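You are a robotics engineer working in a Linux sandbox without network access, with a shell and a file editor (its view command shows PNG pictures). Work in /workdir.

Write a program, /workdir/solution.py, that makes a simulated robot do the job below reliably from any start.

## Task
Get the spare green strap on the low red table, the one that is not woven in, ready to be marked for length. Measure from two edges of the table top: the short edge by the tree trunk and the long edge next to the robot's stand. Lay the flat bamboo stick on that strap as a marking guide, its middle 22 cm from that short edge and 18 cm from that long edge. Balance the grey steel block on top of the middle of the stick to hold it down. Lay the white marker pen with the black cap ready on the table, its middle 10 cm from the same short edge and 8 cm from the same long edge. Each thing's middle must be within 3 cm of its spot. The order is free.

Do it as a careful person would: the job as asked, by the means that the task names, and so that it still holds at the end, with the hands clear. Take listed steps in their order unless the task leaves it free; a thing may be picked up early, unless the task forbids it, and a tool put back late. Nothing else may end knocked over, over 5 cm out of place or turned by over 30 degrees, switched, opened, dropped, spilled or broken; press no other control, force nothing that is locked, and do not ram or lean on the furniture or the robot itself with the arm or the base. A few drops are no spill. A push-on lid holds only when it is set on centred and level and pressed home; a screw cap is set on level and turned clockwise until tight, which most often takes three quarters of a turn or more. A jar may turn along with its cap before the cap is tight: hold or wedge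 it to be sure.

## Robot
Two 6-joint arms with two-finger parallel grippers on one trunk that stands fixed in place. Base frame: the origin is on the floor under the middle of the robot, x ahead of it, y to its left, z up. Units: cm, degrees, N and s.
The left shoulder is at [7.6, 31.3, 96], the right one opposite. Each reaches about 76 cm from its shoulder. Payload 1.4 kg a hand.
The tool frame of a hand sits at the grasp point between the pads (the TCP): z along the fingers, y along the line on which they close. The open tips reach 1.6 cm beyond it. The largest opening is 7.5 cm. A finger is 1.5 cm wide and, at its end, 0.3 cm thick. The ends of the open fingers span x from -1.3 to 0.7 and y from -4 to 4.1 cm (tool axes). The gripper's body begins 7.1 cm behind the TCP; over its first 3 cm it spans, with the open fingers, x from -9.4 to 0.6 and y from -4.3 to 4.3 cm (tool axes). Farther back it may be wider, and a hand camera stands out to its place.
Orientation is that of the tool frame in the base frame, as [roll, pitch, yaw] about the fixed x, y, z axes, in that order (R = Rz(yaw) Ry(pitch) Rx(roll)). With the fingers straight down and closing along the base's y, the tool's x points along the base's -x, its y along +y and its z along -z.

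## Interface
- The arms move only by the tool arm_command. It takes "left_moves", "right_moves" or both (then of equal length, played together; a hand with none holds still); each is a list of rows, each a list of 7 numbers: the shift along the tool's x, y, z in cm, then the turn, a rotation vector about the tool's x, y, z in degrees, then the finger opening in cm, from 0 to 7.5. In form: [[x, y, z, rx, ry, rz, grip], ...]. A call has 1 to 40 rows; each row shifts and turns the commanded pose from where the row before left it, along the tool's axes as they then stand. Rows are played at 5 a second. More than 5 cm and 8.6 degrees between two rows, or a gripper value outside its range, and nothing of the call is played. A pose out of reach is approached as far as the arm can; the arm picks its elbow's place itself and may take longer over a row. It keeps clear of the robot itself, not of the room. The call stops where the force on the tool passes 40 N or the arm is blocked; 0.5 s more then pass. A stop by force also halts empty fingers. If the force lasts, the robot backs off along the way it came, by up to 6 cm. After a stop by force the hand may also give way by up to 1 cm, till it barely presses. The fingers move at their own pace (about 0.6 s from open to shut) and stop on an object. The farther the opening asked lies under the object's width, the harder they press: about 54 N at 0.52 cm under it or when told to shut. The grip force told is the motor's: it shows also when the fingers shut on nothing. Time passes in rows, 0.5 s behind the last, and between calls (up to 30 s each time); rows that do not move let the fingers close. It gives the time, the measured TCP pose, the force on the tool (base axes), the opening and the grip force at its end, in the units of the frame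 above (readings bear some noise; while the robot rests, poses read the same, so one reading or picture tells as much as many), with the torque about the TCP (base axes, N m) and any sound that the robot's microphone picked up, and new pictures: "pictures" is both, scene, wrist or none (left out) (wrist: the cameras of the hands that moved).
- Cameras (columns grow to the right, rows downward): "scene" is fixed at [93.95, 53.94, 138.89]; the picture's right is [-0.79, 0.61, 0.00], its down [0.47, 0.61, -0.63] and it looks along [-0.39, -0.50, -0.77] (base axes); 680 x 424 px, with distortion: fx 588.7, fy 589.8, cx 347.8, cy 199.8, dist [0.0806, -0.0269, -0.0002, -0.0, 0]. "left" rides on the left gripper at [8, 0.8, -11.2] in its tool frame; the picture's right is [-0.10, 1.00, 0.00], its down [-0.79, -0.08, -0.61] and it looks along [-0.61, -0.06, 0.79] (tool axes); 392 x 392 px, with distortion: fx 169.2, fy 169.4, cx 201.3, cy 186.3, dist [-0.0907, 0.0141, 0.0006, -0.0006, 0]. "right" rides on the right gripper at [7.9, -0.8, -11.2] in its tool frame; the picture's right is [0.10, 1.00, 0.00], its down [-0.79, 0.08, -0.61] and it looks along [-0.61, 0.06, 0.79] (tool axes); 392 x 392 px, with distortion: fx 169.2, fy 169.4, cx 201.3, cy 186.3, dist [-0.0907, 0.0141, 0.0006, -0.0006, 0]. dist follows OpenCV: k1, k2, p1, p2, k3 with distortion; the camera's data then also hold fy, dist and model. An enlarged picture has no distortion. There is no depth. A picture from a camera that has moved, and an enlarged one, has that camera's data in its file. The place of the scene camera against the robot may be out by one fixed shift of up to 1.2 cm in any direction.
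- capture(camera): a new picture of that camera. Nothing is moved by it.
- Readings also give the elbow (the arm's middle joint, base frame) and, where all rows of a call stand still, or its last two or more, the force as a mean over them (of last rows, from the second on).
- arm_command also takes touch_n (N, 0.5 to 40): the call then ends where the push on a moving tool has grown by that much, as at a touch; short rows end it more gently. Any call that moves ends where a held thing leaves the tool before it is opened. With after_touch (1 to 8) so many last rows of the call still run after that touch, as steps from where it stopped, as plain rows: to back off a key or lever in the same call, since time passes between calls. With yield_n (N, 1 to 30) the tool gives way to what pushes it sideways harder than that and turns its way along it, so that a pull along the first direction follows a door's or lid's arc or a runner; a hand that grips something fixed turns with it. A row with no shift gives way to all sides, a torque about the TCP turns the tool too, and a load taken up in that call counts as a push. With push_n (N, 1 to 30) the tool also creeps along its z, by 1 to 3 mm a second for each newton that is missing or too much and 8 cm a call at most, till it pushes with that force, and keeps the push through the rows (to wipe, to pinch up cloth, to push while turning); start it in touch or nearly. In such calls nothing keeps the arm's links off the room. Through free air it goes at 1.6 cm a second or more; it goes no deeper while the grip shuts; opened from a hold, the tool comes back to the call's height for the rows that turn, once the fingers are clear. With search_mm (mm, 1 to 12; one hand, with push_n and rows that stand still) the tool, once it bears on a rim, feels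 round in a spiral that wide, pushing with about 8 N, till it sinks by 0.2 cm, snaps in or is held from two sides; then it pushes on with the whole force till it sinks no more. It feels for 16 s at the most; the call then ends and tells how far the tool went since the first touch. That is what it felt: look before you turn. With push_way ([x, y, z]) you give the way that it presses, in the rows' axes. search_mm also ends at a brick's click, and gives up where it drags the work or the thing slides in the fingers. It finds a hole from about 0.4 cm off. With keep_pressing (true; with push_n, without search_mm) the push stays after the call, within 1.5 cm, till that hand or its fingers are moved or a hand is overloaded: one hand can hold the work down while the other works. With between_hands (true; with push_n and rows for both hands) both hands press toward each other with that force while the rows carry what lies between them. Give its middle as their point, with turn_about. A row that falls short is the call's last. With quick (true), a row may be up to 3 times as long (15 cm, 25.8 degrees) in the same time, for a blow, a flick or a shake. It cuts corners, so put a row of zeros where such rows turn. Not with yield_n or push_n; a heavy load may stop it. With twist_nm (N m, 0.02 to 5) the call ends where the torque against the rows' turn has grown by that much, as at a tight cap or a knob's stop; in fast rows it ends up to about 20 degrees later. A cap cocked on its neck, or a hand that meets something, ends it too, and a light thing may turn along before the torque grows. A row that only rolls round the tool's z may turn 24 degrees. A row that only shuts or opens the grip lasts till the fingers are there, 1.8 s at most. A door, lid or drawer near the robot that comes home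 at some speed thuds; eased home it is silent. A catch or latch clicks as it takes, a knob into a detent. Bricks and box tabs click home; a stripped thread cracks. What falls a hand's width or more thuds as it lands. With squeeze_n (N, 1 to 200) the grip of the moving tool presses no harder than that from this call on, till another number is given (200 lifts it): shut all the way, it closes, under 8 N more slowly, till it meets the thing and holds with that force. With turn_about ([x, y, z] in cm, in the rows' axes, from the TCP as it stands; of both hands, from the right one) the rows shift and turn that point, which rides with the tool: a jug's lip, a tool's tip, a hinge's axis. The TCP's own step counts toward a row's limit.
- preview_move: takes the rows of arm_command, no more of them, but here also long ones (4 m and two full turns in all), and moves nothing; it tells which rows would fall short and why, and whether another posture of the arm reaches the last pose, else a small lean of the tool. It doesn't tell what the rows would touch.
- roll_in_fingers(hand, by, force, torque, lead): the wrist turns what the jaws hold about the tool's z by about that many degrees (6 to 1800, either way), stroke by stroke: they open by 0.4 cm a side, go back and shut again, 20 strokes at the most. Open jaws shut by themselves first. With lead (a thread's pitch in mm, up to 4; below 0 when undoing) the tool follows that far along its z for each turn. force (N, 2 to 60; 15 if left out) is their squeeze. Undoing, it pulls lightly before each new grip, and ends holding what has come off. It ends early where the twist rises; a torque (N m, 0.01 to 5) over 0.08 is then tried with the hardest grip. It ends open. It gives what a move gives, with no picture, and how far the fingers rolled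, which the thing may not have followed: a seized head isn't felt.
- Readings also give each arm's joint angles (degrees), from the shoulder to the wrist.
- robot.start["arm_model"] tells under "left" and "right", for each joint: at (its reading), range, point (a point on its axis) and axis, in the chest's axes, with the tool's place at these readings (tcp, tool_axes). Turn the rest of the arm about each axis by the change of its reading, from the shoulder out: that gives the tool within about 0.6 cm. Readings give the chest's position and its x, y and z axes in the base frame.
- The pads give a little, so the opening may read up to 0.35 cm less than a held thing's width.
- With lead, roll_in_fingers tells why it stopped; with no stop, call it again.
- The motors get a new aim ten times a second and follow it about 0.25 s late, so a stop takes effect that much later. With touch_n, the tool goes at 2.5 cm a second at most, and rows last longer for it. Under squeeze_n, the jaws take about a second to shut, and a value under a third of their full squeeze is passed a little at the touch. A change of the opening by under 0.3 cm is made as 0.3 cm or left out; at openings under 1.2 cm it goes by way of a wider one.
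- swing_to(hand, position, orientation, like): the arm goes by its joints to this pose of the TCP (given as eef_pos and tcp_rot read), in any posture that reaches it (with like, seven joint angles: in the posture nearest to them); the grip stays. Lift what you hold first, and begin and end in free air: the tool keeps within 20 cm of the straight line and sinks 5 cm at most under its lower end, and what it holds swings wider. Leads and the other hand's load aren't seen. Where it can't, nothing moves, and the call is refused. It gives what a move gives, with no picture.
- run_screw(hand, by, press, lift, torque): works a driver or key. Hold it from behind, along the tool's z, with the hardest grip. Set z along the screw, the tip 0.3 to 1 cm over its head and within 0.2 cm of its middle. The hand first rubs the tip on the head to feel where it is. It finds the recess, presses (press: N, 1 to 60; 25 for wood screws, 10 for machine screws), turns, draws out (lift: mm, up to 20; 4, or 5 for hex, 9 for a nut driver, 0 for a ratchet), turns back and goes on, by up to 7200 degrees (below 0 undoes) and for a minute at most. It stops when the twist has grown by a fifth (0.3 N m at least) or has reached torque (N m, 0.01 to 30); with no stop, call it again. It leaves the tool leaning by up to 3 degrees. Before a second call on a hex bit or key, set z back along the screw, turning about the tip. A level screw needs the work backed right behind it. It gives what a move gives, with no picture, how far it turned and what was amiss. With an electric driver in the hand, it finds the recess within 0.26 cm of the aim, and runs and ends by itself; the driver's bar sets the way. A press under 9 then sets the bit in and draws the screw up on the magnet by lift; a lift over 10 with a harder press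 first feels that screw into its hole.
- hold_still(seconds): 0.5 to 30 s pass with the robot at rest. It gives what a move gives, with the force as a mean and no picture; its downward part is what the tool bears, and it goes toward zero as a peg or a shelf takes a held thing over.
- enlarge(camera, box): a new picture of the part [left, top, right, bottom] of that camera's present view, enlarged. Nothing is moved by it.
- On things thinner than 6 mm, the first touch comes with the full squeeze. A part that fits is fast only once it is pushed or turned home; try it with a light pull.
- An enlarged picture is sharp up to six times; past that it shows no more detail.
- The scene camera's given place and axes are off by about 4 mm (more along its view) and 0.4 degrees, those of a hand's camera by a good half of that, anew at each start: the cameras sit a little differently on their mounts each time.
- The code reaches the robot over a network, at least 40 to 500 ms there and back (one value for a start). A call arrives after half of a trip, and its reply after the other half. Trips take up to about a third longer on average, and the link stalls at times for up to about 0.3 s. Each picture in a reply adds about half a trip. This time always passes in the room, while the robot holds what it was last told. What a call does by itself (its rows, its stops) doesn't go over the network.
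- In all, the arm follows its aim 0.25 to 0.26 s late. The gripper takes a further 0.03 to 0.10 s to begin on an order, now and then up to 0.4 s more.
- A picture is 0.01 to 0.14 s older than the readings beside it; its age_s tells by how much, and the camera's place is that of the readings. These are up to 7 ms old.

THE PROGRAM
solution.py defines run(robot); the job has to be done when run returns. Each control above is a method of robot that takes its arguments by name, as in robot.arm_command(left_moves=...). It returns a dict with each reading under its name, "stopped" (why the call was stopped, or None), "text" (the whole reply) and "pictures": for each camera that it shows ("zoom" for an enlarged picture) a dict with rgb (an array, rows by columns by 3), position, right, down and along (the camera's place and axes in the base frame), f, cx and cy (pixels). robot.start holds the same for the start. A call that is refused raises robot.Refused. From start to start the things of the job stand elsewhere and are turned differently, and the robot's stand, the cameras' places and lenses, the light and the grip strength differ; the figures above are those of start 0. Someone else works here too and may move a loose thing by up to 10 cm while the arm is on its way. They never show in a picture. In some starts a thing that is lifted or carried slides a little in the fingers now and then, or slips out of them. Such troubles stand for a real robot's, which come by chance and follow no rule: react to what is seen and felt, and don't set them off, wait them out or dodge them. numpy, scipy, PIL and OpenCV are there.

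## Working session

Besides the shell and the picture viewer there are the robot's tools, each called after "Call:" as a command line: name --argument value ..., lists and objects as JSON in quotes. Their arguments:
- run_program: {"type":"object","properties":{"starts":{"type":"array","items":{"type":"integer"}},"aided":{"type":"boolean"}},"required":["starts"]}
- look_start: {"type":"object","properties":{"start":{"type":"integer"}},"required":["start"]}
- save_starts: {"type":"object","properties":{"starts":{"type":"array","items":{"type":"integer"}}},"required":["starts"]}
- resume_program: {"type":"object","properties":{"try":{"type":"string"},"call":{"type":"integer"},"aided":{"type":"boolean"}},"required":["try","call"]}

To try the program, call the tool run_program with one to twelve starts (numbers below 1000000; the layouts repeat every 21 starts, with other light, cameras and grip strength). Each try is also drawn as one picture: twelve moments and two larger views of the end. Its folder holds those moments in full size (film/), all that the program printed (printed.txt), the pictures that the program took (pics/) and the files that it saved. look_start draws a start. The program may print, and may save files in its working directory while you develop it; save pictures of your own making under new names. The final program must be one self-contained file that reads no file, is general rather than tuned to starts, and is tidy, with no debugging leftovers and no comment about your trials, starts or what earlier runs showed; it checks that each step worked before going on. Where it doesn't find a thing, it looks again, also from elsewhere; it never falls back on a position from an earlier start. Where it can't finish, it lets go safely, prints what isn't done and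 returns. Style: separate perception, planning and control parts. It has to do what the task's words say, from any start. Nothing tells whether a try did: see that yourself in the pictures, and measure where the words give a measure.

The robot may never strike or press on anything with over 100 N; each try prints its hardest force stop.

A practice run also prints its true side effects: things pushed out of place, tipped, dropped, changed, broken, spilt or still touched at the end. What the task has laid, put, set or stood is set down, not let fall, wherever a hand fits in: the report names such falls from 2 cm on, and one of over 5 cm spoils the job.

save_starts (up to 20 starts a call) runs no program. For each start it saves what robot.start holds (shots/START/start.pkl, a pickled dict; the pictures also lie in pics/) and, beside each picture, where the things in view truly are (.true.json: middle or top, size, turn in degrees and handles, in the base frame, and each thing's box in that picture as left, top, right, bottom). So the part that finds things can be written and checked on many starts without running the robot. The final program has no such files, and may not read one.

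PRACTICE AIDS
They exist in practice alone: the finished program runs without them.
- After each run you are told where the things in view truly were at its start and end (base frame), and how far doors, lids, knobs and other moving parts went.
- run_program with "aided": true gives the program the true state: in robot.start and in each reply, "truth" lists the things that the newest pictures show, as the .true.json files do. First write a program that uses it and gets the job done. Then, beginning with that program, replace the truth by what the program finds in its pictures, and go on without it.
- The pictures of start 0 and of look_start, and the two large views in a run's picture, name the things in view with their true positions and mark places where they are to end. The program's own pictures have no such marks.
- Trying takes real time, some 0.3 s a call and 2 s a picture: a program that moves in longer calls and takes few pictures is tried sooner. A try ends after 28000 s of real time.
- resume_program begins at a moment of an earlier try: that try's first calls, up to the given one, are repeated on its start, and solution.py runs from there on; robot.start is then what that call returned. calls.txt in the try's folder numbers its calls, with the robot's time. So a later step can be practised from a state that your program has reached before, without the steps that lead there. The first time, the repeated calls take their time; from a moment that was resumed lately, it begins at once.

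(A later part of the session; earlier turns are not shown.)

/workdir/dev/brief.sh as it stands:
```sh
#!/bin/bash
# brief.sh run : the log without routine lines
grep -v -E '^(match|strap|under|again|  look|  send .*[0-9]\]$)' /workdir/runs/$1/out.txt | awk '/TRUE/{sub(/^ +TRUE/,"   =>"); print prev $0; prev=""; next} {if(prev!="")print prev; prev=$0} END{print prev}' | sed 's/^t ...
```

```bash
cd /workdir; dev/brief.sh 010_start25 | grep -v -E '^(held|support)'
```

```text
  send r [-15.12 -14.91  22.98   0.06   9.7   -0.39] lag [-0.12  0.09 -0.02  0.06 -0.3  -0.39] w7.50 F[ 2. -0. -2.]
  send l [-15.07  18.95  23.46  -0.18  10.3   -0.59] lag [-0.07 -0.05  0.46 -0.18  0.3  -0.59] w7.50 F[-7.  5.  2.]
[8s] layout stick(-8.07,27.14 y2.2 f0.00) block(-18.80,14.26 y92.2 f0.00) pen(-14.44,-24.23 y91.7 f0.00) strap(-3.98,9.45 y21.5 f0.00) ['stick', 'block', 'pen']   => s(-8.1,27.5 y182 f-0.05 t0) b(-18.5,14.8 y92 f-0.05 t0) p(-14.0,-24.2 y92 f-0.00 t0) strap(-30
move left stick(-8.07,27.14 y2.2 f0.00) h2 o-1.5 t30 l0 -> stick(-12.00,18.00 y90.0 f0.00) h-90 o-1.5 t30 l0 cost 6.1
  send r [-28.4  -20.72  26.16  -0.15   9.42  -0.4 ] lag [ 0.1   0.13 -0.17 -0.15 -0.58 -0.4 ] w7.50 F[ 5. -1. -2.]
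  send l [-9.99 26.88  7.66  2.4  30.14 -0.33] lag [-0.07 -0.19  0.52  0.18  0.14 -0.33] w7.50 F[-5.  2.  4.]
  send l [-10.27  27.44   3.52   1.95  30.16  -0.39] lag [ 0.14 -0.16  0.5  -0.26  0.31 -0.72] w4.99 F[-4.  2.  4.]
  send l [-10.5   27.58   2.48   2.41  29.88   0.28] lag [ 0.25 -0.02  0.44 -0.19  0.19 -0.44] w4.99 F[-6.  4.  6.]
  send l [-10.44  27.42   2.33   2.32  30.48   0.09] lag [ 0.42 -0.05  0.59 -0.21  0.66 -0.35] w4.99 F[-2.  1.  2.]
  send l [-10.63  27.5    2.03   2.26  29.98   0.19] lag [ 0.4   0.    0.59 -0.29  0.64 -0.16] w4.99 F[-4.  1.  5.]
  send l [-10.63  27.48   2.     2.51  29.78   0.28] lag [ 0.38  0.03  0.86 -0.12  0.42  0.11] w4.99 F[-6.  3.  6.]
  send l [-10.64  27.47   1.98   2.4   29.58   0.28] lag [ 0.36  0.05  1.14 -0.06  0.    0.39] w4.98 F[-8.  4. 12.]
  send l [-10.54  27.59   2.1    2.55  29.58   0.37] lag [0.1  0.12 0.12 0.15 0.   0.09] w4.99 F[ 3. -2. -2.]
touched 0.46   => s(-8.1,27.5 y182 f-0.05 t0) b(-18.5,14.8 y92 f-0.05 t0) p(-14.0,-24.2 y92 f-0.00 t0) strap(-30.6,2.2 18.4,18.9)
  send l [-10.69  27.46   2.1    2.31  29.98   0.1 ] lag [ 0.02  0.13 -0.23  0.12 -0.02  0.19] w4.99 F[ 5. -1. -4.]
  send l [-10.67  27.48   2.11   2.36  30.08   0.01] lag [-0.04  0.16 -0.37  0.15  0.06  0.2 ] w4.99 F[ 4. -2. -6.]
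  send l [-10.8   27.52   2.11   2.31  29.88   0.1 ] lag [-0.23  0.24 -0.52  0.12 -0.07  0.3 ] w4.99 F[ 3. -1. -4.]
  send l [-10.88  27.51   2.1    2.31  29.68   0.1 ] lag [-0.49  0.3  -0.68  0.09 -0.39  0.4 ] w4.99 F[ 1. -1. -5.]
  send l [-10.93  27.57   2.11   2.3   29.28   0.11] lag [-0.81  0.42 -0.82  0.05 -1.11  0.51] w4.99 F[-0.  0. -2.]
  send l [-10.57  27.44   2.34   2.36  29.98   0.01] lag [-0.77  0.42 -0.74  0.07 -1.14  0.52] w4.99 F[-2.  1.  1.]
before grip stick(-8.76,27.52 y2.3 f0.00)   => s(-8.1,27.5 y182 f-0.05 t0) b(-18.5,14.8 y92 f-0.05 t0) p(-14.0,-24.2 y92 f-0.00 t0) strap(-30.6,2.2 18.4,18.9)
  send l [-10.31  27.3    2.5    2.32  30.27  -0.25] lag [-0.52  0.27 -0.58  0.03 -0.84  0.26] w1.86 F[-0. -0.  1.]
  send l [-10.3   27.29   2.5    2.32  30.27  -0.25] lag [-0.51  0.26 -0.58  0.03 -0.84  0.26] w1.86 F[-0.  0. -1.]
gripped stick(-8.75,27.35 y2.3 f0.00)   => s(-8.1,27.3 y-178 f0.05 t0) b(-18.5,14.8 y92 f-0.05 t0) p(-14.0,-24.2 y92 f-0.00 t0) strap(-30.6,2.2 18.4,18.9)
  send l [-10.19  27.23   4.37   2.32  30.47  -0.25] lag [-0.4   0.21 -0.71  0.03 -0.64  0.26] w1.86 F[ 3. -0. -4.]
  send l [-10.73  27.46   4.86   2.36  29.78   0.01] lag [-0.42  0.17 -0.64  0.04 -0.5   0.27] w1.86 F[ 4. -2. -4.]
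  send l [-11.27  26.09   4.79 -15.9   29.17  -0.24] lag [-0.63  0.35 -0.71  0.25 -1.1  -0.04] w1.86 F[-1.  2.  0.]
  send l [-11.39  24.51   5.1  -34.09  29.47  -0.24] lag [-0.4   0.31 -0.4   0.52 -0.8  -0.09] w1.86 F[-3.  1.  0.]
  send l [-10.97  22.7    5.96 -52.22  30.68   0.35] lag [0.35 0.05 0.46 0.85 0.41 0.45] w1.86 F[-2.  1.  1.]
  send l [-11.39  21.22   5.93 -70.93  30.28   0.36] lag [0.27 0.11 0.43 0.6  0.01 0.41] w1.86 F[-5.  3.  4.]
  send l [-11.75  19.74   5.93 -89.34  30.18   0.53] lag [ 0.25  0.18  0.43  0.66 -0.09  0.53] w1.86 F[-6.  2.  3.]
  send l [-11.62  19.34   4.61 -90.64  30.13   0.55] lag [ 0.69 -0.04  0.64  0.02 -0.23  1.08] w1.86 F[1. 1. 2.]
  send l [-12.61  19.51   3.15 -90.23  30.18  -0.73] lag [ 0.14 -0.09  0.3  -0.21 -0.33  0.35] w1.86 F[-7.  2.  4.]
  send l [-12.02  19.49   2.91 -89.97  30.48  -0.13] lag [ 0.17 -0.15  0.36 -0.18 -0.12  0.22] w1.86 F[-8.  4.  6.]
  send l [-11.82  19.42   2.82 -90.06  30.68   0.55] lag [ 0.4  -0.29  0.57 -0.23  0.28  0.77] w1.86 F[-0. -2.  2.]
  send l [-12.36  19.66   2.24 -89.98  30.18  -0.65] lag [ 0.09 -0.19  0.29 -0.21  0.19  0.13] w1.86 F[-7.  2.  5.]
  send l [-12.07  19.57   2.05 -89.97  30.28  -0.13] lag [ 0.07 -0.18  0.4  -0.18  0.19 -0.  ] w1.86 F[-9.  3.  6.]
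  send l [-11.77  19.45   2.   -90.02  30.38   0.13] lag [ 0.35 -0.29  0.65 -0.2   0.3   0.12] w1.86 F[-4.  2.  5.]
  send l [-11.78  19.41   2.   -90.07  30.38   0.21] lag [ 0.62 -0.43  0.95 -0.26  0.4   0.34] w1.86 F[ 3. -0.  2.]
  send l [-11.74  19.38   2.03 -90.01  30.48   0.3 ] lag [ 0.04 -0.03  0.03  0.05  0.1   0.09] w1.86 F[-2.  0.  0.]
down stick(-11.69,17.82 y-90.0 f-0.47) stick(-12.00,18.00 y90.0 f0.00)   => s(-11.7,18.7 y90 f0.05 t0) b(-18.5,14.8 y92 f-0.05 t0) p(-14.0,-24.2 y92 f-0.00 t0) strap(-30.6,2.2 18.4,18.9)
  send l [-11.74  19.36   2.03 -90.01  30.48   0.3 ] lag [ 0.04 -0.05  0.03  0.05  0.1   0.09] w5.46 F[-2.  2.  1.]
opened   => s(-11.7,18.7 y90 f-0.05 t0) b(-18.5,14.8 y92 f-0.05 t0) p(-14.0,-24.2 y92 f-0.00 t0) strap(-30.6,2.2 18.4,18.9)
  send l [-12.12  19.5    3.35 -90.07  30.28  -0.3 ] lag [-0.41  0.19 -0.71 -0.11 -0.3  -0.69] w5.46 F[ 4. -1. -4.]
  send l [-11.8   19.4   12.42 -90.07  30.38   0.04] lag [-0.1   0.09 -0.64 -0.11 -0.2  -0.34] w5.46 F[ 5. -2. -3.]
risen   => s(-11.7,18.7 y90 f-0.05 t0) b(-18.5,14.8 y92 f-0.05 t0) p(-14.0,-24.2 y92 f-0.00 t0) strap(-30.6,2.2 18.4,18.9)
  send l [-15.4   19.1   22.42  -0.39   9.28   0.19] lag [-0.4   0.1  -0.58 -0.39 -0.72  0.19] w7.50 F[-5.  3.  0.]
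  send r [-14.91 -15.03  23.19   0.17  10.32   0.29] lag [ 0.09 -0.03  0.19  0.17  0.32  0.29] w7.50 F[-6. -2.  2.]
[91s] layout stick(-11.71,18.18 y89.7 f0.00) block(-18.70,14.37 y92.2 f0.00) pen(-14.37,-24.13 y91.7 f0.00) strap(-3.98,9.45 y21.5 f0.00) ['stick', 'block', 'pen']   => s(-11.7,18.7 y90 f-0.05 t0) b(-18.5,14.8 y92 f-0.05 t0) p(-14.0,-24.2 y92 f-0.00 t0) strap(
move right stick(-11.71,18.18 y89.7 f0.00) h90 o-3.0 t35 l0 -> stick(-3.98,9.45 y21.5 f0.10) h22 o-3.0 t35 l0 cost 0.9
  send l [-30.13  49.19  26.22   0.24   9.85   0.23] lag [ 0.11  0.07 -0.12  0.24 -0.15  0.23] w7.50 F[ 3. -0. -1.]
  send r [-11.56  14.72   7.58  89.28  34.72  -0.01] lag [ 0.16 -0.06  0.48 -0.42 -0.28 -0.01] w7.50 F[-5. -3.  3.]
  send r [-11.75  15.44   3.53  90.3   36.01  -0.45] lag [ 0.32  0.18  0.52 -0.    0.74 -0.46] w4.99 F[-5. -3.  4.]
  send r [-12.48  15.05   2.5   90.2   34.    -0.  ] lag [ 0.34 -0.05  0.52 -0.08 -0.26 -0.46] w4.99 F[-5. -4.  5.]
  send r [-12.17  15.38   2.47  90.25  35.11  -0.14] lag [ 0.67  0.05  0.79 -0.12 -0.15 -0.6 ] w4.99 F[-8. -5.  8.]
  send r [-12.18  15.43   2.46  90.05  35.21  -0.14] lag [ 0.99  0.19  1.08 -0.35  0.06 -0.74] w4.99 F[ 1. -1.  5.]
  send r [-12.11  15.43   2.58  89.95  35.21  -0.14] lag [ 0.07  0.    0.12 -0.1  -0.    0.  ] w4.99 F[ 5.  1. -2.]
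touched 0.98   => s(-11.7,18.7 y90 f-0.05 t0) b(-18.5,14.8 y92 f-0.05 t0) p(-14.0,-24.2 y92 f-0.00 t0) strap(-30.6,2.2 18.4,18.9)
  send r [-12.24  15.35   2.62  90.18  35.52  -0.61] lag [ 0.33  0.07 -0.19 -0.2   0.52 -0.61] w4.99 F[ 6.  2. -4.]
  send r [-12.59  15.16   2.59  90.33  35.     0.1 ] lag [ 0.24 -0.05 -0.37 -0.16  0.52 -0.51] w4.99 F[ 3.  2. -2.]
  send r [-12.64  15.13   2.59  90.35  34.9    0.26] lag [ 0.09 -0.21 -0.52 -0.09  0.42 -0.25] w4.99 F[-1.  1. -1.]
  send r [-12.82  15.11   2.6   90.27  34.59   0.82] lag [-0.23 -0.38 -0.66 -0.1   0.01  0.57] w4.99 F[-0. -1. -0.]
  send r [-12.66  15.37   2.74  90.36  34.8    0.26] lag [-0.39 -0.29 -0.67 -0.03 -0.19  0.83] w4.99 F[ 2.  0. -2.]
before grip stick(-12.52,18.68 y90.3 f0.00)   => s(-11.7,18.7 y90 f-0.05 t0) b(-18.5,14.8 y92 f-0.05 t0) p(-14.0,-24.2 y92 f-0.00 t0) strap(-30.6,2.2 18.4,18.9)
  send r [-12.72  15.34   4.54  90.42  34.8    0.34] lag [-0.45 -0.31 -0.87  0.03 -0.19  0.91] w4.99 F[ 2.  1. -3.]
  send r [-12.46  15.43  13.71  90.41  35.11  -0.06] lag [-0.19 -0.23 -0.7   0.03  0.12  0.51] w4.99 F[-1. -1. -0.]
risen   => s(-11.7,18.7 y90 f-0.05 t0) b(-18.5,14.8 y92 f-0.05 t0) p(-14.0,-24.2 y92 f-0.00 t0) strap(-30.6,2.2 18.4,18.9)
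interrupted the fingers did not get down beside the stick
  send r [-15.49 -14.76  22.27   0.79   8.99   0.16] lag [-0.49  0.24 -0.73  0.79 -1.01  0.16] w7.50 F[ 5.  1. -4.]
  send l [-15.03  18.99  23.42  -0.09  10.15  -0.56] lag [-0.03 -0.01  0.42 -0.09  0.15 -0.56] w7.50 F[-2.  2.  0.]
[138s] layout stick(-11.69,18.20 y89.7 f0.00) block(-18.70,14.39 y92.3 f0.00) pen(-14.47,-24.45 y91.9 f0.00) strap(-3.98,9.45 y21.0 f0.00) ['stick', 'block', 'pen']   => s(-11.7,18.7 y90 f-0.05 t0) b(-18.5,14.8 y92 f-0.05 t0) p(-14.0,-24.2 y92 f-0.00 t0) strap
move right stick(-11.69,18.20 y89.7 f0.00) h90 o-6.0 t30 l0 -> stick(-3.98,9.45 y21.0 f0.10) h21 o-6.0 t30 l0 cost 1.7
  send l [-30.31  49.11  26.12   0.34   9.72   0.16] lag [-0.07 -0.02 -0.22  0.34 -0.28  0.16] w7.50 F[ 2. -2. -1.]
  send r [-11.39  11.66   7.56  88.97  29.73  -0.26] lag [ 0.33 -0.19  0.43 -0.76 -0.27 -0.26] w7.50 F[-7. -4.  6.]
  send r [-11.95  12.7    3.55  90.47  30.81  -0.14] lag [ 0.31  0.18  0.45  0.15  0.55 -0.4 ] w4.99 F[-4. -3.  4.]
  send r [-11.97  12.29   2.53  90.2   29.95   0.18] lag [ 0.27  0.21  0.44  0.3   0.5  -0.22] w4.99 F[-9. -5.  6.]
  send r [-12.03  12.21   2.16  90.05  29.85   0.26] lag [0.18 0.15 0.37 0.3  0.35 0.04] w4.99 F[-5. -3.  4.]
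  send r [-11.85  12.22   1.97  89.86  29.75  -0.09] lag [ 0.27  0.1   0.48  0.11  0.1  -0.04] w4.99 F[-0. -0.  0.]
  send r [-11.93  12.35   1.8   90.01  29.86  -0.17] lag [ 0.28  0.18  0.61  0.06 -0.05 -0.22] w4.99 F[-10.  -5.   9.]
  send r [-11.81  12.21   1.76  89.85  29.95   0.27] lag [ 0.4   0.12  0.87 -0.14 -0.1   0.05] w4.99 F[-8. -5.  9.]
  send r [-11.87  12.35   1.75  90.    29.85   0.18] lag [ 0.47  0.2   1.16 -0.19 -0.25  0.23] w4.98 F[-4. -3. 10.]
  send r [-11.81  12.34   1.86  89.85  29.85   0.26] lag [ 0.06 -0.01  0.11 -0.15 -0.    0.09] w4.99 F[ 1. -0.  0.]
touched 0.22   => s(-11.7,18.7 y90 f-0.05 t0) b(-18.5,14.8 y92 f-0.05 t0) p(-14.0,-24.2 y92 f-0.00 t0) strap(-30.6,2.2 18.4,18.9)
  send r [-11.78  12.37   1.91  90.05  30.16  -0.25] lag [ 0.21  0.09 -0.19 -0.15  0.16 -0.17] w4.99 F[ 9.  6. -6.]
  send r [-11.92  12.28   1.91  90.    30.26  -0.34] lag [ 0.23  0.1  -0.34 -0.21  0.41 -0.5 ] w4.99 F[ 6.  4. -4.]
  send r [-12.24  12.09   1.89  90.3   29.75   0.35] lag [-0.08 -0.09 -0.51  0.05  0.16 -0.15] w4.99 F[-0. -1. -0.]
  send r [-11.88  12.31   2.34  90.3   29.85   0.18] lag [-0.02 -0.05 -0.21  0.3   0.01  0.02] w4.99 F[ 6.  2. -4.]
before grip stick(-11.94,18.62 y90.0 f0.00)   => s(-11.7,18.7 y90 f-0.05 t0) b(-18.5,14.8 y92 f-0.05 t0) p(-14.0,-24.2 y92 f-0.00 t0) strap(-30.6,2.2 18.4,18.9)
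  send r [-11.93  12.3    2.28  90.    29.85   0.35] lag [-0.07 -0.05 -0.27 -0.01  0.01  0.2 ] w1.62 F[ 2.  2. -0.]
  send r [-11.93  12.3    2.28  90.    29.85   0.35] lag [-0.07 -0.05 -0.27 -0.01  0.01  0.2 ] w1.62 F[2. 1. 0.]
gripped stick(-11.93,18.62 y90.0 f0.00)   => s(-11.6,18.7 y90 f0.05 t0) b(-18.5,14.8 y92 f-0.05 t0) p(-14.0,-24.2 y92 f-0.00 t0) strap(-30.6,2.2 18.4,18.9)
  send r [-12.17  12.11   3.71  90.05  29.54   0.79] lag [-0.32 -0.25 -0.84  0.04 -0.29  0.63] w1.62 F[ 5.  1. -4.]
  send r [-12.25  12.13   4.36  90.05  29.54   0.79] lag [-0.32 -0.18 -0.92  0.05 -0.3   0.43] w1.62 F[ 8.  4. -8.]
  send r [-12.13  10.83   4.26  73.69  28.84   1.22] lag [-0.72 -0.2  -1.02  0.94 -1.01  0.96] w1.62 F[ 5.  2. -4.]
  send r [-11.66   9.61   4.29  56.46  28.64   0.78] lag [-0.76 -0.14 -0.99  0.96 -1.2   0.6 ] w1.62 F[ 0.  1. -2.]
  send r [-11.1    8.33   4.38  38.97  28.75   0.43] lag [-0.71 -0.13 -0.9   0.72 -1.1   0.34] w1.62 F[ 3.  2. -4.]
  send r [-10.57   7.13   4.39  21.92  29.05   0.17] lag [-0.69 -0.06 -0.89  0.92 -0.8   0.17] w1.62 F[-0. -0. -3.]
  send r [-9.91  7.3   4.16 20.83 29.2  -0.29] lag [-0.64 -0.15 -1.01  0.75 -1.44 -0.12] w1.62 F[ 4.  2. -4.]
  send r [-9.4   7.55  4.22 20.69 30.85 -0.13] lag [-0.11  0.06 -0.16  0.44 -0.43 -0.25] w1.62 F[-1.  1.  2.]
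  send r [-9.7   7.44  4.05 20.95 30.35  0.12] lag [ 0.12  0.15 -0.03  0.39  0.07 -0.12] w1.62 F[-0.  1.  0.]
  send r [-9.93  7.33  3.94 20.9  29.95  0.04] lag [ 0.13  0.14  0.16  0.3   0.18 -0.09] w1.62 F[-0. -1.  1.]
  send r [-9.95  7.37  3.92 21.   30.05  0.04] lag [ 0.12  0.17  0.44  0.3   0.38 -0.05] w1.62 F[-1. -1.  3.]
  send r [-9.98  7.3   3.52 20.95 29.75 -0.05] lag [ 0.07  0.13  0.34  0.25  0.29 -0.1 ] w1.62 F[-4. -2.  5.]
  send r [-9.89  7.33  3.22 20.9  29.75  0.04] lag [ 0.12  0.11  0.34  0.15  0.2  -0.06] w1.62 F[-5. -3.  5.]
  send r [-10.     7.35   2.94  20.95  29.65  -0.05] lag [ 0.06  0.12  0.36  0.1   0.   -0.11] w1.62 F[-3. -2.  3.]
  send r [-9.9   7.35  2.6  20.95 29.75 -0.05] lag [ 0.1   0.12  0.32  0.05 -0.09 -0.16] w1.62 F[-3. -2.  3.]
  send r [-9.9   7.35  2.37 20.95 29.85 -0.05] lag [ 0.13  0.12  0.39  0.   -0.08 -0.21] w1.62 F[-5. -3.  6.]
  send r [-10.1    7.23   1.89  20.95  29.55  -0.05] lag [-0.03  0.01  0.21 -0.04 -0.38 -0.26] w1.62 F[-6. -2.  6.]
  send r [-9.72  7.46  1.86 21.   30.25  0.21] lag [ 0.19  0.13  0.48 -0.04  0.03 -0.05] w1.62 F[-6. -3.  7.]
  send r [-9.6   7.57  1.9  21.1  30.55  0.04] lag [ 0.52  0.35  0.82  0.06  0.73 -0.01] w1.62 F[ 0. -1.  1.]
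  send r [-9.58  7.54  1.86 21.15 30.55  0.13] lag [0.87 0.55 1.08 0.21 1.44 0.12] w1.62 F[-3. -3.  7.]
  send r [-9.45  7.66  1.97 21.2  30.75  0.04] lag [ 0.14  0.11  0.11  0.05  0.2  -0.08] w1.62 F[1. 1. 0.]
down stick(-3.50,9.79 y21.2 f-0.31) stick(-3.98,9.45 y21.0 f0.10)   => s(-3.5,9.9 y20 f0.35 t2) b(-18.5,14.8 y92 f-0.05 t0) p(-14.0,-24.2 y92 f-0.00 t0) strap(-31.0,4.0 18.4,19.3)
  send r [-9.46  7.66  1.95 21.2  30.65  0.04] lag [ 0.13  0.11  0.09  0.05  0.1  -0.08] w5.41 F[-1.  0.  1.]
opened   => s(-3.5,9.9 y20 f0.15 t2) b(-18.5,14.8 y92 f-0.05 t0) p(-14.0,-24.2 y92 f-0.00 t0) strap(-31.1,4.0 18.4,19.3)
  send r [-9.59  7.61  3.26 21.15 30.35 -0.05] lag [-0.26 -0.16 -0.78 -0.1  -0.4  -0.  ] w5.41 F[ 3.  2. -5.]
  send r [-9.37  7.63 12.29 21.2  30.35  0.04] lag [-0.04 -0.14 -0.75 -0.04 -0.4   0.08] w5.41 F[ 4.  3. -5.]
risen   => s(-3.5,9.9 y20 f0.15 t2) b(-18.5,14.8 y92 f-0.05 t0) p(-14.0,-24.2 y92 f-0.00 t0) strap(-31.1,4.0 18.4,19.3)
  send r [-15.32 -14.97  22.14  -0.08   8.75  -0.32] lag [-0.32  0.03 -0.86 -0.08 -1.25 -0.32] w7.50 F[-1.  1. -2.]
  send l [-15.01  19.04  23.35   0.03  10.42  -0.53] lag [-0.01  0.04  0.35  0.03  0.42 -0.53] w7.50 F[-6.  4.  0.]
[228s] layout stick(-3.64,9.05 y19.9 f0.00) block(-18.72,14.42 y92.2 f0.00) pen(-14.41,-24.19 y91.7 f0.00) strap(-4.26,10.23 y19.5 f0.00) ['stick', 'block', 'pen']   => s(-3.5,9.9 y20 f0.15 t2) b(-18.5,14.8 y92 f-0.05 t0) p(-14.0,-24.2 y92 f-0.00 t0) strap(-31
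move right stick(-3.64,9.05 y19.9 f0.00) h20 o-3.0 t30 l0 -> stick(-4.26,10.23 y19.5 f0.10) h20 o-3.0 t30 l0 cost 0.4
  send l [-30.24  49.11  26.08   0.07   9.96   0.23] lag [-0.   -0.02 -0.25  0.07 -0.04  0.23] w7.50 F[ 3. -1. -1.]
< truncated lines 124-174 >
...[-6.98  9.62  7.54 19.47 29.9   0.53] lag [ 0.06  0.11  0.31 -0.03 -0.1   0.53] w7.50 F[-6. -4.  5.]
  send r [-6.81  9.49  3.69 20.75 29.96 -0.4 ] lag [ 0.16  0.14  0.37  0.46 -0.15  0.13] w4.99 F[-4. -3.  4.]
  send r [-7.02  9.36  2.55 20.14 30.05 -0.05] lag [ 0.1   0.1   0.28  0.34 -0.1   0.08] w4.99 F[-3. -2.  4.]
  send r [-6.99  9.38  2.19 20.14 30.05 -0.05] lag [ 0.07  0.08  0.22  0.22 -0.05  0.04] w4.99 F[-5. -3.  4.]
  send r [-6.73  9.52  2.01 20.09 30.45  0.04] lag [0.3  0.2  0.34 0.04 0.4  0.08] w4.99 F[-5. -2.  3.]
  send r [-6.93  9.41  1.76 20.19 29.95  0.04] lag [ 0.33  0.2   0.39 -0.02  0.35  0.12] w4.99 F[-7. -5.  7.]
  send r [-7.03  9.38  1.5  20.34 29.85 -0.05] lag [0.26 0.18 0.43 0.06 0.2  0.07] w4.99 F[-5. -2.  4.]
  send r [-6.75  9.52  1.58 20.19 30.35  0.04] lag [ 0.47  0.3   0.81 -0.02  0.55  0.11] w4.99 F[-2. -2.  3.]
  send r [-6.76  9.5   1.46 20.19 30.15  0.04] lag [ 0.68  0.4   0.99 -0.09  0.7   0.15] w4.99 F[-6. -3.  6.]
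  send r [-6.44  9.73  1.72 20.24 30.55  0.13] lag [0.31 0.23 0.26 0.05 0.4  0.09] w4.99 F[2. 1. 0.]
touched -0.01   => s(-3.7,11.0 y19 f0.05 t3) b(-18.5,14.8 y92 f-0.05 t0) p(-14.0,-24.2 y92 f-0.00 t0) strap(-29.9,-0.1 17.5,20.5)
  send r [-6.86  9.4   1.58 20.14 30.45  0.13] lag [ 0.41  0.22 -0.23 -0.07  0.85  0.21] w4.99 F[ 5.  3. -4.]
  send r [-7.16  9.29  1.55 20.29 29.65 -0.13] lag [ 0.21  0.11 -0.41 -0.04  0.5   0.08] w4.99 F[ 0. -2. -1.]
  send r [-7.16  9.28  1.57 20.24 29.65 -0.05] lag [ 0.01 -0.01 -0.54 -0.06  0.15  0.03] w4.99 F[-1.  0. -2.]
  send r [-7.2   9.24  1.57 20.19 29.45 -0.13] lag [-0.23 -0.18 -0.69 -0.13 -0.4  -0.1 ] w4.99 F[-0. -1. -1.]
  send r [-7.01  9.33  1.74 20.24 29.65 -0.05] lag [-0.28 -0.24 -0.67 -0.14 -0.75 -0.15] w4.99 F[ 8.  4. -8.]
  send r [-7.06  9.36  1.72 20.29 29.65 -0.13] lag [-0.38 -0.28 -0.84 -0.11 -1.1  -0.28] w4.99 F[ 2.  0. -2.]
  send r [-6.99  9.39  1.74 20.34 29.85 -0.05] lag [-0.41 -0.29 -0.97 -0.03 -1.26 -0.33] w4.99 F[ 3.  2. -4.]
  send r [-7.06  9.39  1.9  20.33 30.25 -0.04] lag [-0.52 -0.3  -0.96  0.04 -1.01 -0.38] w4.99 F[ 7.  3. -6.]
before grip stick(-3.82,10.56 y20.3 f0.10)   => s(-3.7,11.0 y19 f0.05 t3) b(-18.5,14.8 y92 f-0.05 t0) p(-14.0,-24.2 y92 f-0.00 t0) strap(-29.9,-0.1 17.5,20.5)
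  send r [-7.1   9.41  1.92 20.34 30.35  0.13] lag [-0.56 -0.28 -0.94  0.05 -0.91 -0.21] w1.70 F[2. 0. 0.]
  send r [-7.1   9.42  1.92 20.34 30.35  0.13] lag [-0.56 -0.27 -0.94  0.05 -0.91 -0.21] w1.70 F[ 2.  0. -0.]
gripped stick(-3.84,10.63 y20.3 f0.10)   => s(-3.6,11.0 y20 f0.15 t0) b(-18.5,14.8 y92 f-0.05 t0) p(-14.0,-24.2 y92 f-0.00 t0) strap(-29.9,-0.1 17.5,20.5)
  send r [-6.94  9.51  3.74 20.34 30.65  0.13] lag [-0.39 -0.19 -1.02  0.05 -0.61 -0.2 ] w1.70 F[ 4.  2. -6.]
  send r [-7.74  9.09  3.68 20.39 29.15 -0.14] lag [-0.63 -0.34 -1.14  0.05 -1.2  -0.26] w1.70 F[-1. -1. -0.]
  send r [-7.8   7.84  3.72 25.89 29.15 -0.14] lag [-0.67 -0.13 -1.1  -0.11 -1.2  -0.14] w1.70 F[ 3.  2. -6.]
  send r [-7.43  7.99  3.77 26.13 29.88  0.12] lag [-0.91 -0.23 -1.16  0.02 -1.67 -0.02] w1.70 F[-1. -1. -2.]
  send r [-6.03  8.79  4.64 26.03 32.41  0.17] lag [0.24 0.48 0.56 0.05 0.4  0.15] w1.70 F[-3. -1.  2.]
  send r [-7.44  7.94  3.72 26.1  29.91  0.07] lag [-0.02  0.35 -0.06  0.15 -0.04  0.22] w1.70 F[-0.  1.  1.]
  send r [-7.23  8.07  3.79 25.99 30.51  0.07] lag [-0.07  0.34  0.31  0.15  0.13  0.29] w1.70 F[-3. -1.  2.]
  send r [-7.09  8.16  3.54 26.04 30.31 -0.01] lag [0.02 0.42 0.36 0.19 0.09 0.28] w1.70 F[-4. -2.  3.]
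  send r [-7.24  8.02  3.13 26.05 30.01 -0.02] lag [-0.04  0.36  0.25  0.24 -0.24  0.26] w1.70 F[-3. -1.  3.]
  send r [-7.08  8.1   2.85 25.99 30.61  0.07] lag [0.06 0.38 0.27 0.23 0.03 0.34] w1.70 F[-2. -0.  2.]
  send r [-7.14  8.07  2.57 25.99 30.32 -0.1 ] lag [ 0.11  0.37  0.29  0.22 -0.01  0.24] w1.70 F[-5. -3.  4.]
  send r [-7.28  8.01  2.22 25.95 30.21 -0.01] lag [ 0.    0.3   0.24  0.17 -0.14  0.22] w1.70 F[-2. -2.  4.]
  send r [-7.28  7.96  1.88 26.05 30.21 -0.01] lag [-0.1   0.18  0.2   0.22 -0.28  0.21] w1.70 F[-6. -4.  5.]
  send r [-6.86  8.24  1.76 26.04 30.71 -0.01] lag [0.22 0.33 0.38 0.25 0.09 0.2 ] w1.70 F[-4. -2.  4.]
  send r [-6.71  8.35  1.82 26.09 31.31  0.08] lag [0.69 0.61 0.74 0.34 1.06 0.28] w1.70 F[ 5.  3. -3.]
  send r [-6.81  8.3   1.71 25.93 31.31 -0.01] lag [1.06 0.83 0.93 0.27 2.02 0.27] w1.70 F[-0. -1.  3.]
  send r [-6.9   8.26  1.67 25.94 30.91 -0.01] lag [1.34 1.   1.19 0.21 2.59 0.26] w1.70 F[-1. -0.  3.]
  send r [-6.81  8.38  1.79 26.04 30.61 -0.01] lag [ 0.09  0.12  0.12  0.1  -0.3  -0.  ] w1.70 F[-1. -1.  1.]
down stick(-3.63,9.80 y26.0 f-0.03) stick(-4.00,9.50 y26.0 f0.10)   => s(-3.4,10.1 y26 f0.15 t0) b(-18.5,14.8 y92 f-0.05 t0) p(-14.0,-24.2 y92 f-0.00 t0) strap(-30.2,-0.5 17.1,20.4)
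  send r [-6.83  8.39  1.76 26.04 30.61 -0.01] lag [ 0.07  0.13  0.09  0.1  -0.3  -0.  ] w5.41 F[-2. -1.  1.]
opened   => s(-3.4,10.1 y25 f0.15 t3) b(-18.5,14.8 y92 f-0.05 t0) p(-14.0,-24.2 y92 f-0.00 t0) strap(-30.2,-0.5 17.1,20.4)
  send r [-7.02  8.33  2.88 26.3  29.61 -0.1 ] lag [-0.26 -0.19 -0.97  0.16 -0.7  -0.09] w5.41 F[ 4.  2. -4.]
  send r [-6.88  8.44 11.99 26.3  29.82 -0.1 ] lag [-0.11 -0.08 -0.86  0.15 -0.5  -0.09] w5.41 F[ 8.  4. -6.]
risen   => s(-3.4,10.1 y25 f0.15 t3) b(-18.5,14.8 y92 f-0.05 t0) p(-14.0,-24.2 y92 f-0.00 t0) strap(-30.2,-0.5 17.1,20.4)
  send r [-14.88 -14.78  22.25   0.1    9.41  -0.22] lag [ 0.12  0.22 -0.75  0.1  -0.59 -0.22] w7.50 F[ 3.  1. -2.]
  send l [-15.01  19.02  23.27  -0.27  10.31  -0.43] lag [-0.01  0.02  0.27 -0.27  0.31 -0.43] w7.50 F[-8.  6.  2.]
[396s] layout stick(-3.27,9.55 y25.6 f0.10) block(-18.73,14.39 y92.2 f0.00) pen(-14.39,-24.29 y91.8 f0.00) strap(-3.89,9.28 y26.5 f0.00) ['block', 'pen']   => s(-3.4,10.1 y25 f0.15 t3) b(-18.5,14.8 y92 f-0.05 t0) p(-14.0,-24.2 y92 f-0.00 t0) strap(-30.2,-0.5 1
move right block(-18.73,14.39 y92.2 f0.00) h92 o0.0 t30 l0 -> block(-3.27,9.55 y25.6 f0.80) h26 o0.0 t30 l0 cost 1.1
  send l [-30.23  49.17  26.06   0.05   9.93   0.25] lag [ 0.01  0.04 -0.27  0.05 -0.07  0.25] w7.50 F[ 2.  1. -1.]
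  send r [-18.53  14.02   8.07  91.84  29.7    0.06] lag [ 0.18 -0.02  0.33 -0.4  -0.3   0.06] w7.50 F[-4. -2.  5.]
  send r [-18.82  15.     5.92  92.13  30.32   0.2 ] lag [0.04 0.1  0.32 0.48 0.02 0.26] w7.01 F[-4. -4.  6.]
  send r [-18.65  14.97   3.19  91.03  30.23  -0.24] lag [0.03 0.16 0.38 0.59 0.25 0.02] w7.01 F[ 0. -1.  1.]
  send r [-18.7   14.88   2.08  90.89  30.12  -0.16] lag [-0.04  0.13  0.23  0.56  0.37 -0.13] w7.01 F[-3. -3.  4.]
before grip block(-18.64,15.26 y90.9 f-0.00)   => s(-3.4,10.1 y25 f0.15 t3) b(-18.5,14.8 y92 f-0.05 t0) p(-14.0,-24.2 y92 f-0.00 t0) strap(-30.2,-0.5 17.1,20.4)
  send r [-18.74  14.96   2.1   90.75  30.02   0.44] lag [-0.07  0.21  0.25  0.42  0.27  0.47] w3.98 F[-4. -2.  4.]
  send r [-18.47  15.13   2.3   90.58  30.22  -0.15] lag [ 0.2   0.38  0.45  0.26  0.47 -0.13] w3.98 F[-2. -2. -5.]
gripped block(-18.47,15.42 y90.6 f0.20)   => s(-3.4,10.1 y25 f0.15 t3) b(-18.2,14.8 y91 f0.05 t0) p(-14.0,-24.2 y92 f-0.00 t0) strap(-30.2,-0.5 17.1,20.4)
  send r [-18.28  15.4    3.7   90.78  30.33  -0.32] lag [-0.   -0.1  -0.85 -0.06 -0.37 -0.04] w3.98 F[  2.   1. -13.]
  send r [-18.47  15.16   4.37  90.75  29.92   0.27] lag [-0.    0.03 -0.73  0.16 -0.1  -0.17] w3.98 F[  6.   4. -16.]
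  send r [-15.19  14.07   4.97  75.28  28.83  -0.44] lag [-0.46  0.37 -0.13  0.93 -1.19 -0.77] w3.98 F[-3. -2. -6.]
  send r [-11.21  12.94   5.27  59.25  29.55  -1.29] lag [-0.21  0.66  0.17  1.13 -0.47 -1.51] w3.98 F[ 1.  0. -9.]
  send r [-7.29 11.68  5.43 42.78 29.77 -1.89] lag [-0.02  0.84  0.33  0.9  -0.25 -2.  ] w3.98 F[-5. -3. -5.]
  send r [-3.43 10.31  5.43 26.55 30.37 -1.87] lag [ 0.11  0.89  0.33  0.9   0.35 -1.87] w3.98 F[-9. -5. -3.]
  send r [-3.97  9.05  4.43 24.32 29.65  0.8 ] lag [-0.07  0.19 -0.04 -0.28 -0.02 -1.06] w3.98 F[  3.   1. -11.]
  send r [-3.6   9.93  4.68 25.55 30.53  1.02] lag [ 0.24  0.24  0.73 -0.34  0.5  -0.04] w3.98 F[-14.  -7.   1.]
  send r [-3.56  9.92  4.6  25.84 30.53  0.68] lag [ 0.58  0.28  0.95 -0.11  1.02  0.64] w3.98 F[-4. -2. -6.]
  send r [-3.79  9.93  4.47 25.76 30.23 -0.08] lag [0.7  0.33 1.12 0.04 1.23 0.56] w3.98 F[ 2.  0. -9.]
  send r [-3.89  9.88  4.28 25.81 30.13  0.  ] lag [0.71 0.34 1.23 0.24 1.35 0.56] w3.98 F[-12.  -6.  -0.]
  send r [-4.18  9.76  3.83 25.77 29.63 -0.09] lag [0.44 0.21 1.08 0.4  0.97 0.47] w3.98 F[-6. -3. -4.]
  send r [-3.98  9.85  3.19 25.61 29.74 -0.17] lag [0.37 0.19 0.74 0.4  0.69 0.3 ] w3.98 F[-11.  -6.  -3.]
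  send r [-3.61 10.05  3.21 25.45 30.24 -0.25] lag [0.68 0.36 1.06 0.25 0.91 0.05] w3.98 F[  6.   2. -11.]
  send r [-3.6  10.02  3.08 25.45 31.03 -0.08] lag [ 0.99  0.5   1.23  0.09  1.93 -0.02] w3.98 F[  7.   3. -10.]
  send r [-3.65 10.    3.04 25.4  30.93  0.01] lag [ 1.25  0.62  1.49 -0.12  2.84 -0.02] w3.98 F[ 3.  2. -8.]
  send r [-3.81  9.98  3.06 25.56 30.33  0.09] lag [ 1.35  0.73  1.81 -0.16  3.16  0.07] w3.98 F[-7. -3. -4.]
  send r [-3.96  9.94  2.84 25.77 30.03  0.09] lag [-0.15 -0.04 -0.22  0.2  -0.3  -0.  ] w3.98 F[ 5.  3. -4.]
down block(-3.61,9.88 y25.8 f0.74) block(-3.55,9.82 y25.6 f0.80)   => s(-3.6,10.1 y26 f0.05 t0) b(-2.7,10.2 y25 f0.75 t0) p(-14.0,-24.2 y92 f-0.00 t0) strap(-30.2,-0.5 17.1,20.4)
  send r [-4.01  9.89  2.78 25.67 29.93  0.09] lag [-0.2  -0.09 -0.28  0.1  -0.4  -0.  ] w7.39 F[ 0.  0. -0.]
opened   => s(-3.6,10.1 y26 f0.05 t0) b(-2.7,10.1 y25 f0.75 t0) p(-14.0,-24.2 y92 f-0.00 t0) strap(-30.2,-0.5 17.1,20.4)
  send r [-4.2   9.8   4.05 25.72 29.23 -0.  ] lag [-0.39 -0.19 -1.01  0.16 -1.1  -0.09] w7.39 F[10.  5. -8.]
  send r [-4.    9.88 13.06 25.72 29.53 -0.  ] lag [-0.19 -0.1  -1.    0.16 -0.8  -0.09] w7.39 F[ 7.  4. -5.]
risen   => s(-3.6,10.1 y26 f0.05 t1) b(-2.7,10.1 y25 f0.75 t0) p(-14.0,-24.2 y92 f-0.00 t0) strap(-30.2,-0.5 17.1,20.4)
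  send r [-14.9  -14.83  22.3    0.31   9.53  -0.29] lag [ 0.1   0.17 -0.7   0.31 -0.47 -0.29] w7.39 F[ 5.  0. -1.]
  send l [-15.    19.    23.4   -0.27  10.43  -0.44] lag [ 0.   -0.    0.4  -0.27  0.43 -0.44] w7.50 F[-2.  3.  1.]
[472s] layout stick(-3.49,9.56 y25.6 f0.10) block(-2.87,9.84 y25.9 f0.80) pen(-14.40,-24.25 y91.6 f0.00) strap(-3.85,9.19 y26.0 f0.00) ['pen']   => s(-3.6,10.1 y26 f0.05 t1) b(-2.7,10.1 y25 f0.75 t0) p(-14.0,-24.2 y92 f-0.00 t0) strap(-30.2,-0.5 17.1,20.4)
move right pen(-14.40,-24.25 y91.6 f0.00) h-88 o-1.5 t30 l0 -> pen(-14.00,21.50 y60.0 f0.00) h60 o-1.5 t30 l0 cost 0.5
  send l [-30.44  49.12  25.99   0.04   9.62   0.29] lag [-0.2  -0.01 -0.35  0.04 -0.38  0.29] w7.50 F[ 3. -0. -2.]
  send r [-14.27 -22.12   7.65 -87.9   29.34  -0.02] lag [ 0.18  0.28  0.22  0.53 -0.66 -0.02] w7.39 F[-3. -0.  4.]
  send r [-13.93 -22.44   5.02 -89.04  30.12   0.25] lag [ 0.61  0.36  0.3   0.62 -0.54  0.23] w4.59 F[-0.  1.  2.]
  send r [-14.61 -22.51   2.68 -89.53  30.12  -0.42] lag [ 0.27  0.38  0.15  0.67 -0.42 -0.19] w4.59 F[-3.  1.  3.]
  send r [-14.26 -22.51   1.94 -89.62  30.13  -0.08] lag [ 0.27  0.41  0.15  0.64 -0.29 -0.27] w4.59 F[-2.  0.  2.]
before grip pen(-14.25,-24.38 y90.4 f0.00)   => s(-3.6,10.1 y26 f0.05 t1) b(-2.7,10.1 y25 f0.75 t0) p(-14.0,-24.2 y92 f-0.00 t0) strap(-30.2,-0.5 17.1,20.4)
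  send r [-13.99 -22.65   1.97 -89.96  30.24   0.52] lag [ 0.54  0.26  0.18  0.3  -0.18  0.33] w1.57 F[-1.  1.  3.]
  send r [-13.98 -22.65   1.97 -89.91  30.24   0.61] lag [ 0.55  0.26  0.18  0.35 -0.18  0.41] w1.57 F[-1.  0.  3.]
gripped pen(-13.98,-24.38 y-89.9 f0.00)   => s(-3.6,10.1 y26 f0.05 t1) b(-2.7,10.1 y25 f0.75 t0) p(-13.8,-24.2 y90 f-0.00 t0) strap(-30.2,-0.5 17.1,20.4)
  send r [-13.77 -22.39   3.4  -89.62  30.13   0.27] lag [-0.33  0.   -0.75 -0.06  0.07 -0.76] w1.57 F[ 4. -1. -5.]
  send r [-14.39 -22.52   4.21 -89.82  30.13  -0.08] lag [-0.4   0.13 -0.76  0.08 -0.11 -0.6 ] w1.57 F[ 4.  0. -5.]
  send r [-15.68 -17.38   4.18 -36.7   29.22  -0.67] lag [-0.51 -0.04 -0.79 -0.33 -1.02 -1.12] w1.57 F[ 1. -0. -3.]
  send r [-16.93 -12.13   4.26  16.75  28.94   0.64] lag [-0.58 -0.1  -0.71 -0.42 -1.3   0.24] w1.57 F[-2. -0. -2.]
  send r [-17.57  -6.89   4.45  59.57  29.44   0.8 ] lag [-0.25 -0.17 -0.52 -0.43 -0.79  0.47] w1.57 F[-2.  0. -3.]
  send r [-17.57  -1.35   4.79  60.34  29.95   0.87] lag [-0.14  0.04 -0.18  0.34 -0.29  0.61] w1.57 F[-3. -1.  3.]
  send r [-17.29   4.1    5.14  60.4   30.44   0.43] lag [0.24 0.16 0.17 0.4  0.2  0.24] w1.57 F[-1. -1.  1.]
  send r [-16.49   9.44   5.21  60.45  30.63   0.34] lag [0.29 0.15 0.24 0.45 0.4  0.21] w1.57 F[-3. -2.  3.]
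  send r [-15.54  14.85   5.25  60.41  30.64   0.43] lag [0.29 0.2  0.28 0.41 0.4  0.36] w1.57 F[-3. -4.  3.]
  send r [-14.71  20.21   5.34  60.75  30.83  -0.  ] lag [ 0.15  0.21  0.37  0.75  0.59 -0.  ] w1.57 F[-4. -4.  4.]
  send r [-14.87  20.     3.81  59.93  29.68   0.41] lag [0.19 0.18 0.3  0.68 0.04 0.41] w1.57 F[-4. -4.  4.]
  send r [-15.2   19.88   2.8   59.8   29.95   0.1 ] lag [-0.04 -0.    0.13  0.48 -0.25  0.51] w1.57 F[-3. -4.  5.]
  send r [-14.81  20.21   2.66  59.88  30.66  -0.06] lag [0.12 0.14 0.29 0.37 0.17 0.44] w1.57 F[-2. -4.  4.]
  send r [-14.93  20.11   2.37  59.85  30.26   0.02] lag [0.15 0.2  0.3  0.21 0.19 0.46] w1.57 F[-4. -5.  4.]
  send r [-14.97  20.1    2.09  59.85  30.26   0.02] lag [0.14 0.24 0.32 0.06 0.21 0.48] w1.57 F[-1. -2.  2.]
  send r [-14.89  20.15   1.94  60.14  30.26  -0.15] lag [0.23 0.32 0.47 0.2  0.23 0.33] w1.57 F[-4. -5.  4.]
  send r [-14.76  20.24   1.93  60.08  30.56  -0.23] lag [0.43 0.5  0.76 0.28 0.55 0.09] w1.57 F[-6. -5.  7.]
  send r [-14.76  20.25   1.92  60.08  30.56  -0.23] lag [ 0.64  0.69  1.05  0.36  0.87 -0.14] w1.57 F[-4. -4.  7.]
  send r [-14.63  20.37   2.09  60.24  30.46  -0.15] lag [ 0.13  0.12  0.17  0.16 -0.1   0.08] w1.57 F[-5. -4.  6.]
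down pen(-13.67,21.81 y60.2 f0.12) pen(-14.00,21.50 y60.0 f0.00)   => s(-3.6,10.1 y26 f0.05 t1) b(-2.7,10.1 y25 f0.75 t0) p(-13.8,21.7 y-120 f0.10 t1) strap(-30.2,-0.5 17.1,20.4)
  send r [-14.57  20.33   2.13  60.14  30.46  -0.15] lag [ 0.19  0.08  0.21  0.06 -0.1   0.08] w5.36 F[ 0. -0.  0.]
opened   => s(-3.6,10.1 y26 f0.05 t1) b(-2.7,10.1 y25 f0.75 t0) p(-13.8,21.7 y-120 f-0.00 t0) strap(-30.2,-0.5 17.1,20.4)
  send r [-14.79  20.15   3.37  60.36  29.45   0.18] lag [-0.4  -0.27 -0.97  0.17 -0.9   0.25] w5.36 F[ 4.  4. -4.]
  send r [-14.46  20.37  12.4   60.35  30.06   0.02] lag [-0.08 -0.05 -0.94  0.16 -0.3   0.08] w5.36 F[ 4.  2. -4.]
risen   => s(-3.6,10.1 y26 f0.05 t1) b(-2.7,10.1 y25 f0.75 t0) p(-13.8,21.7 y-120 f-0.00 t0) strap(-30.2,-0.5 17.1,20.4)
  send r [-15.27 -14.77  22.12   0.74   8.65   0.25] lag [-0.27  0.23 -0.88  0.74 -1.35  0.25] w7.46 F[ 0.  0. -2.]
  send l [-15.02  19.01  23.33  -0.27  10.42  -0.4 ] lag [-0.02  0.01  0.33 -0.27  0.42 -0.4 ] w7.50 F[-8.  5.  2.]
[557s] layout stick(-3.51,9.57 y25.7 f0.10) block(-2.87,9.82 y26.0 f0.80) pen(-13.73,21.38 y239.5 f-0.00) strap(-3.85,9.19 y26.0 f0.00) []   => s(-3.6,10.1 y26 f0.05 t1) b(-2.7,10.1 y25 f0.75 t0) p(-13.8,21.7 y-120 f-0.00 t0) strap(-30.2,-0.5 17.1,20.4)
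```

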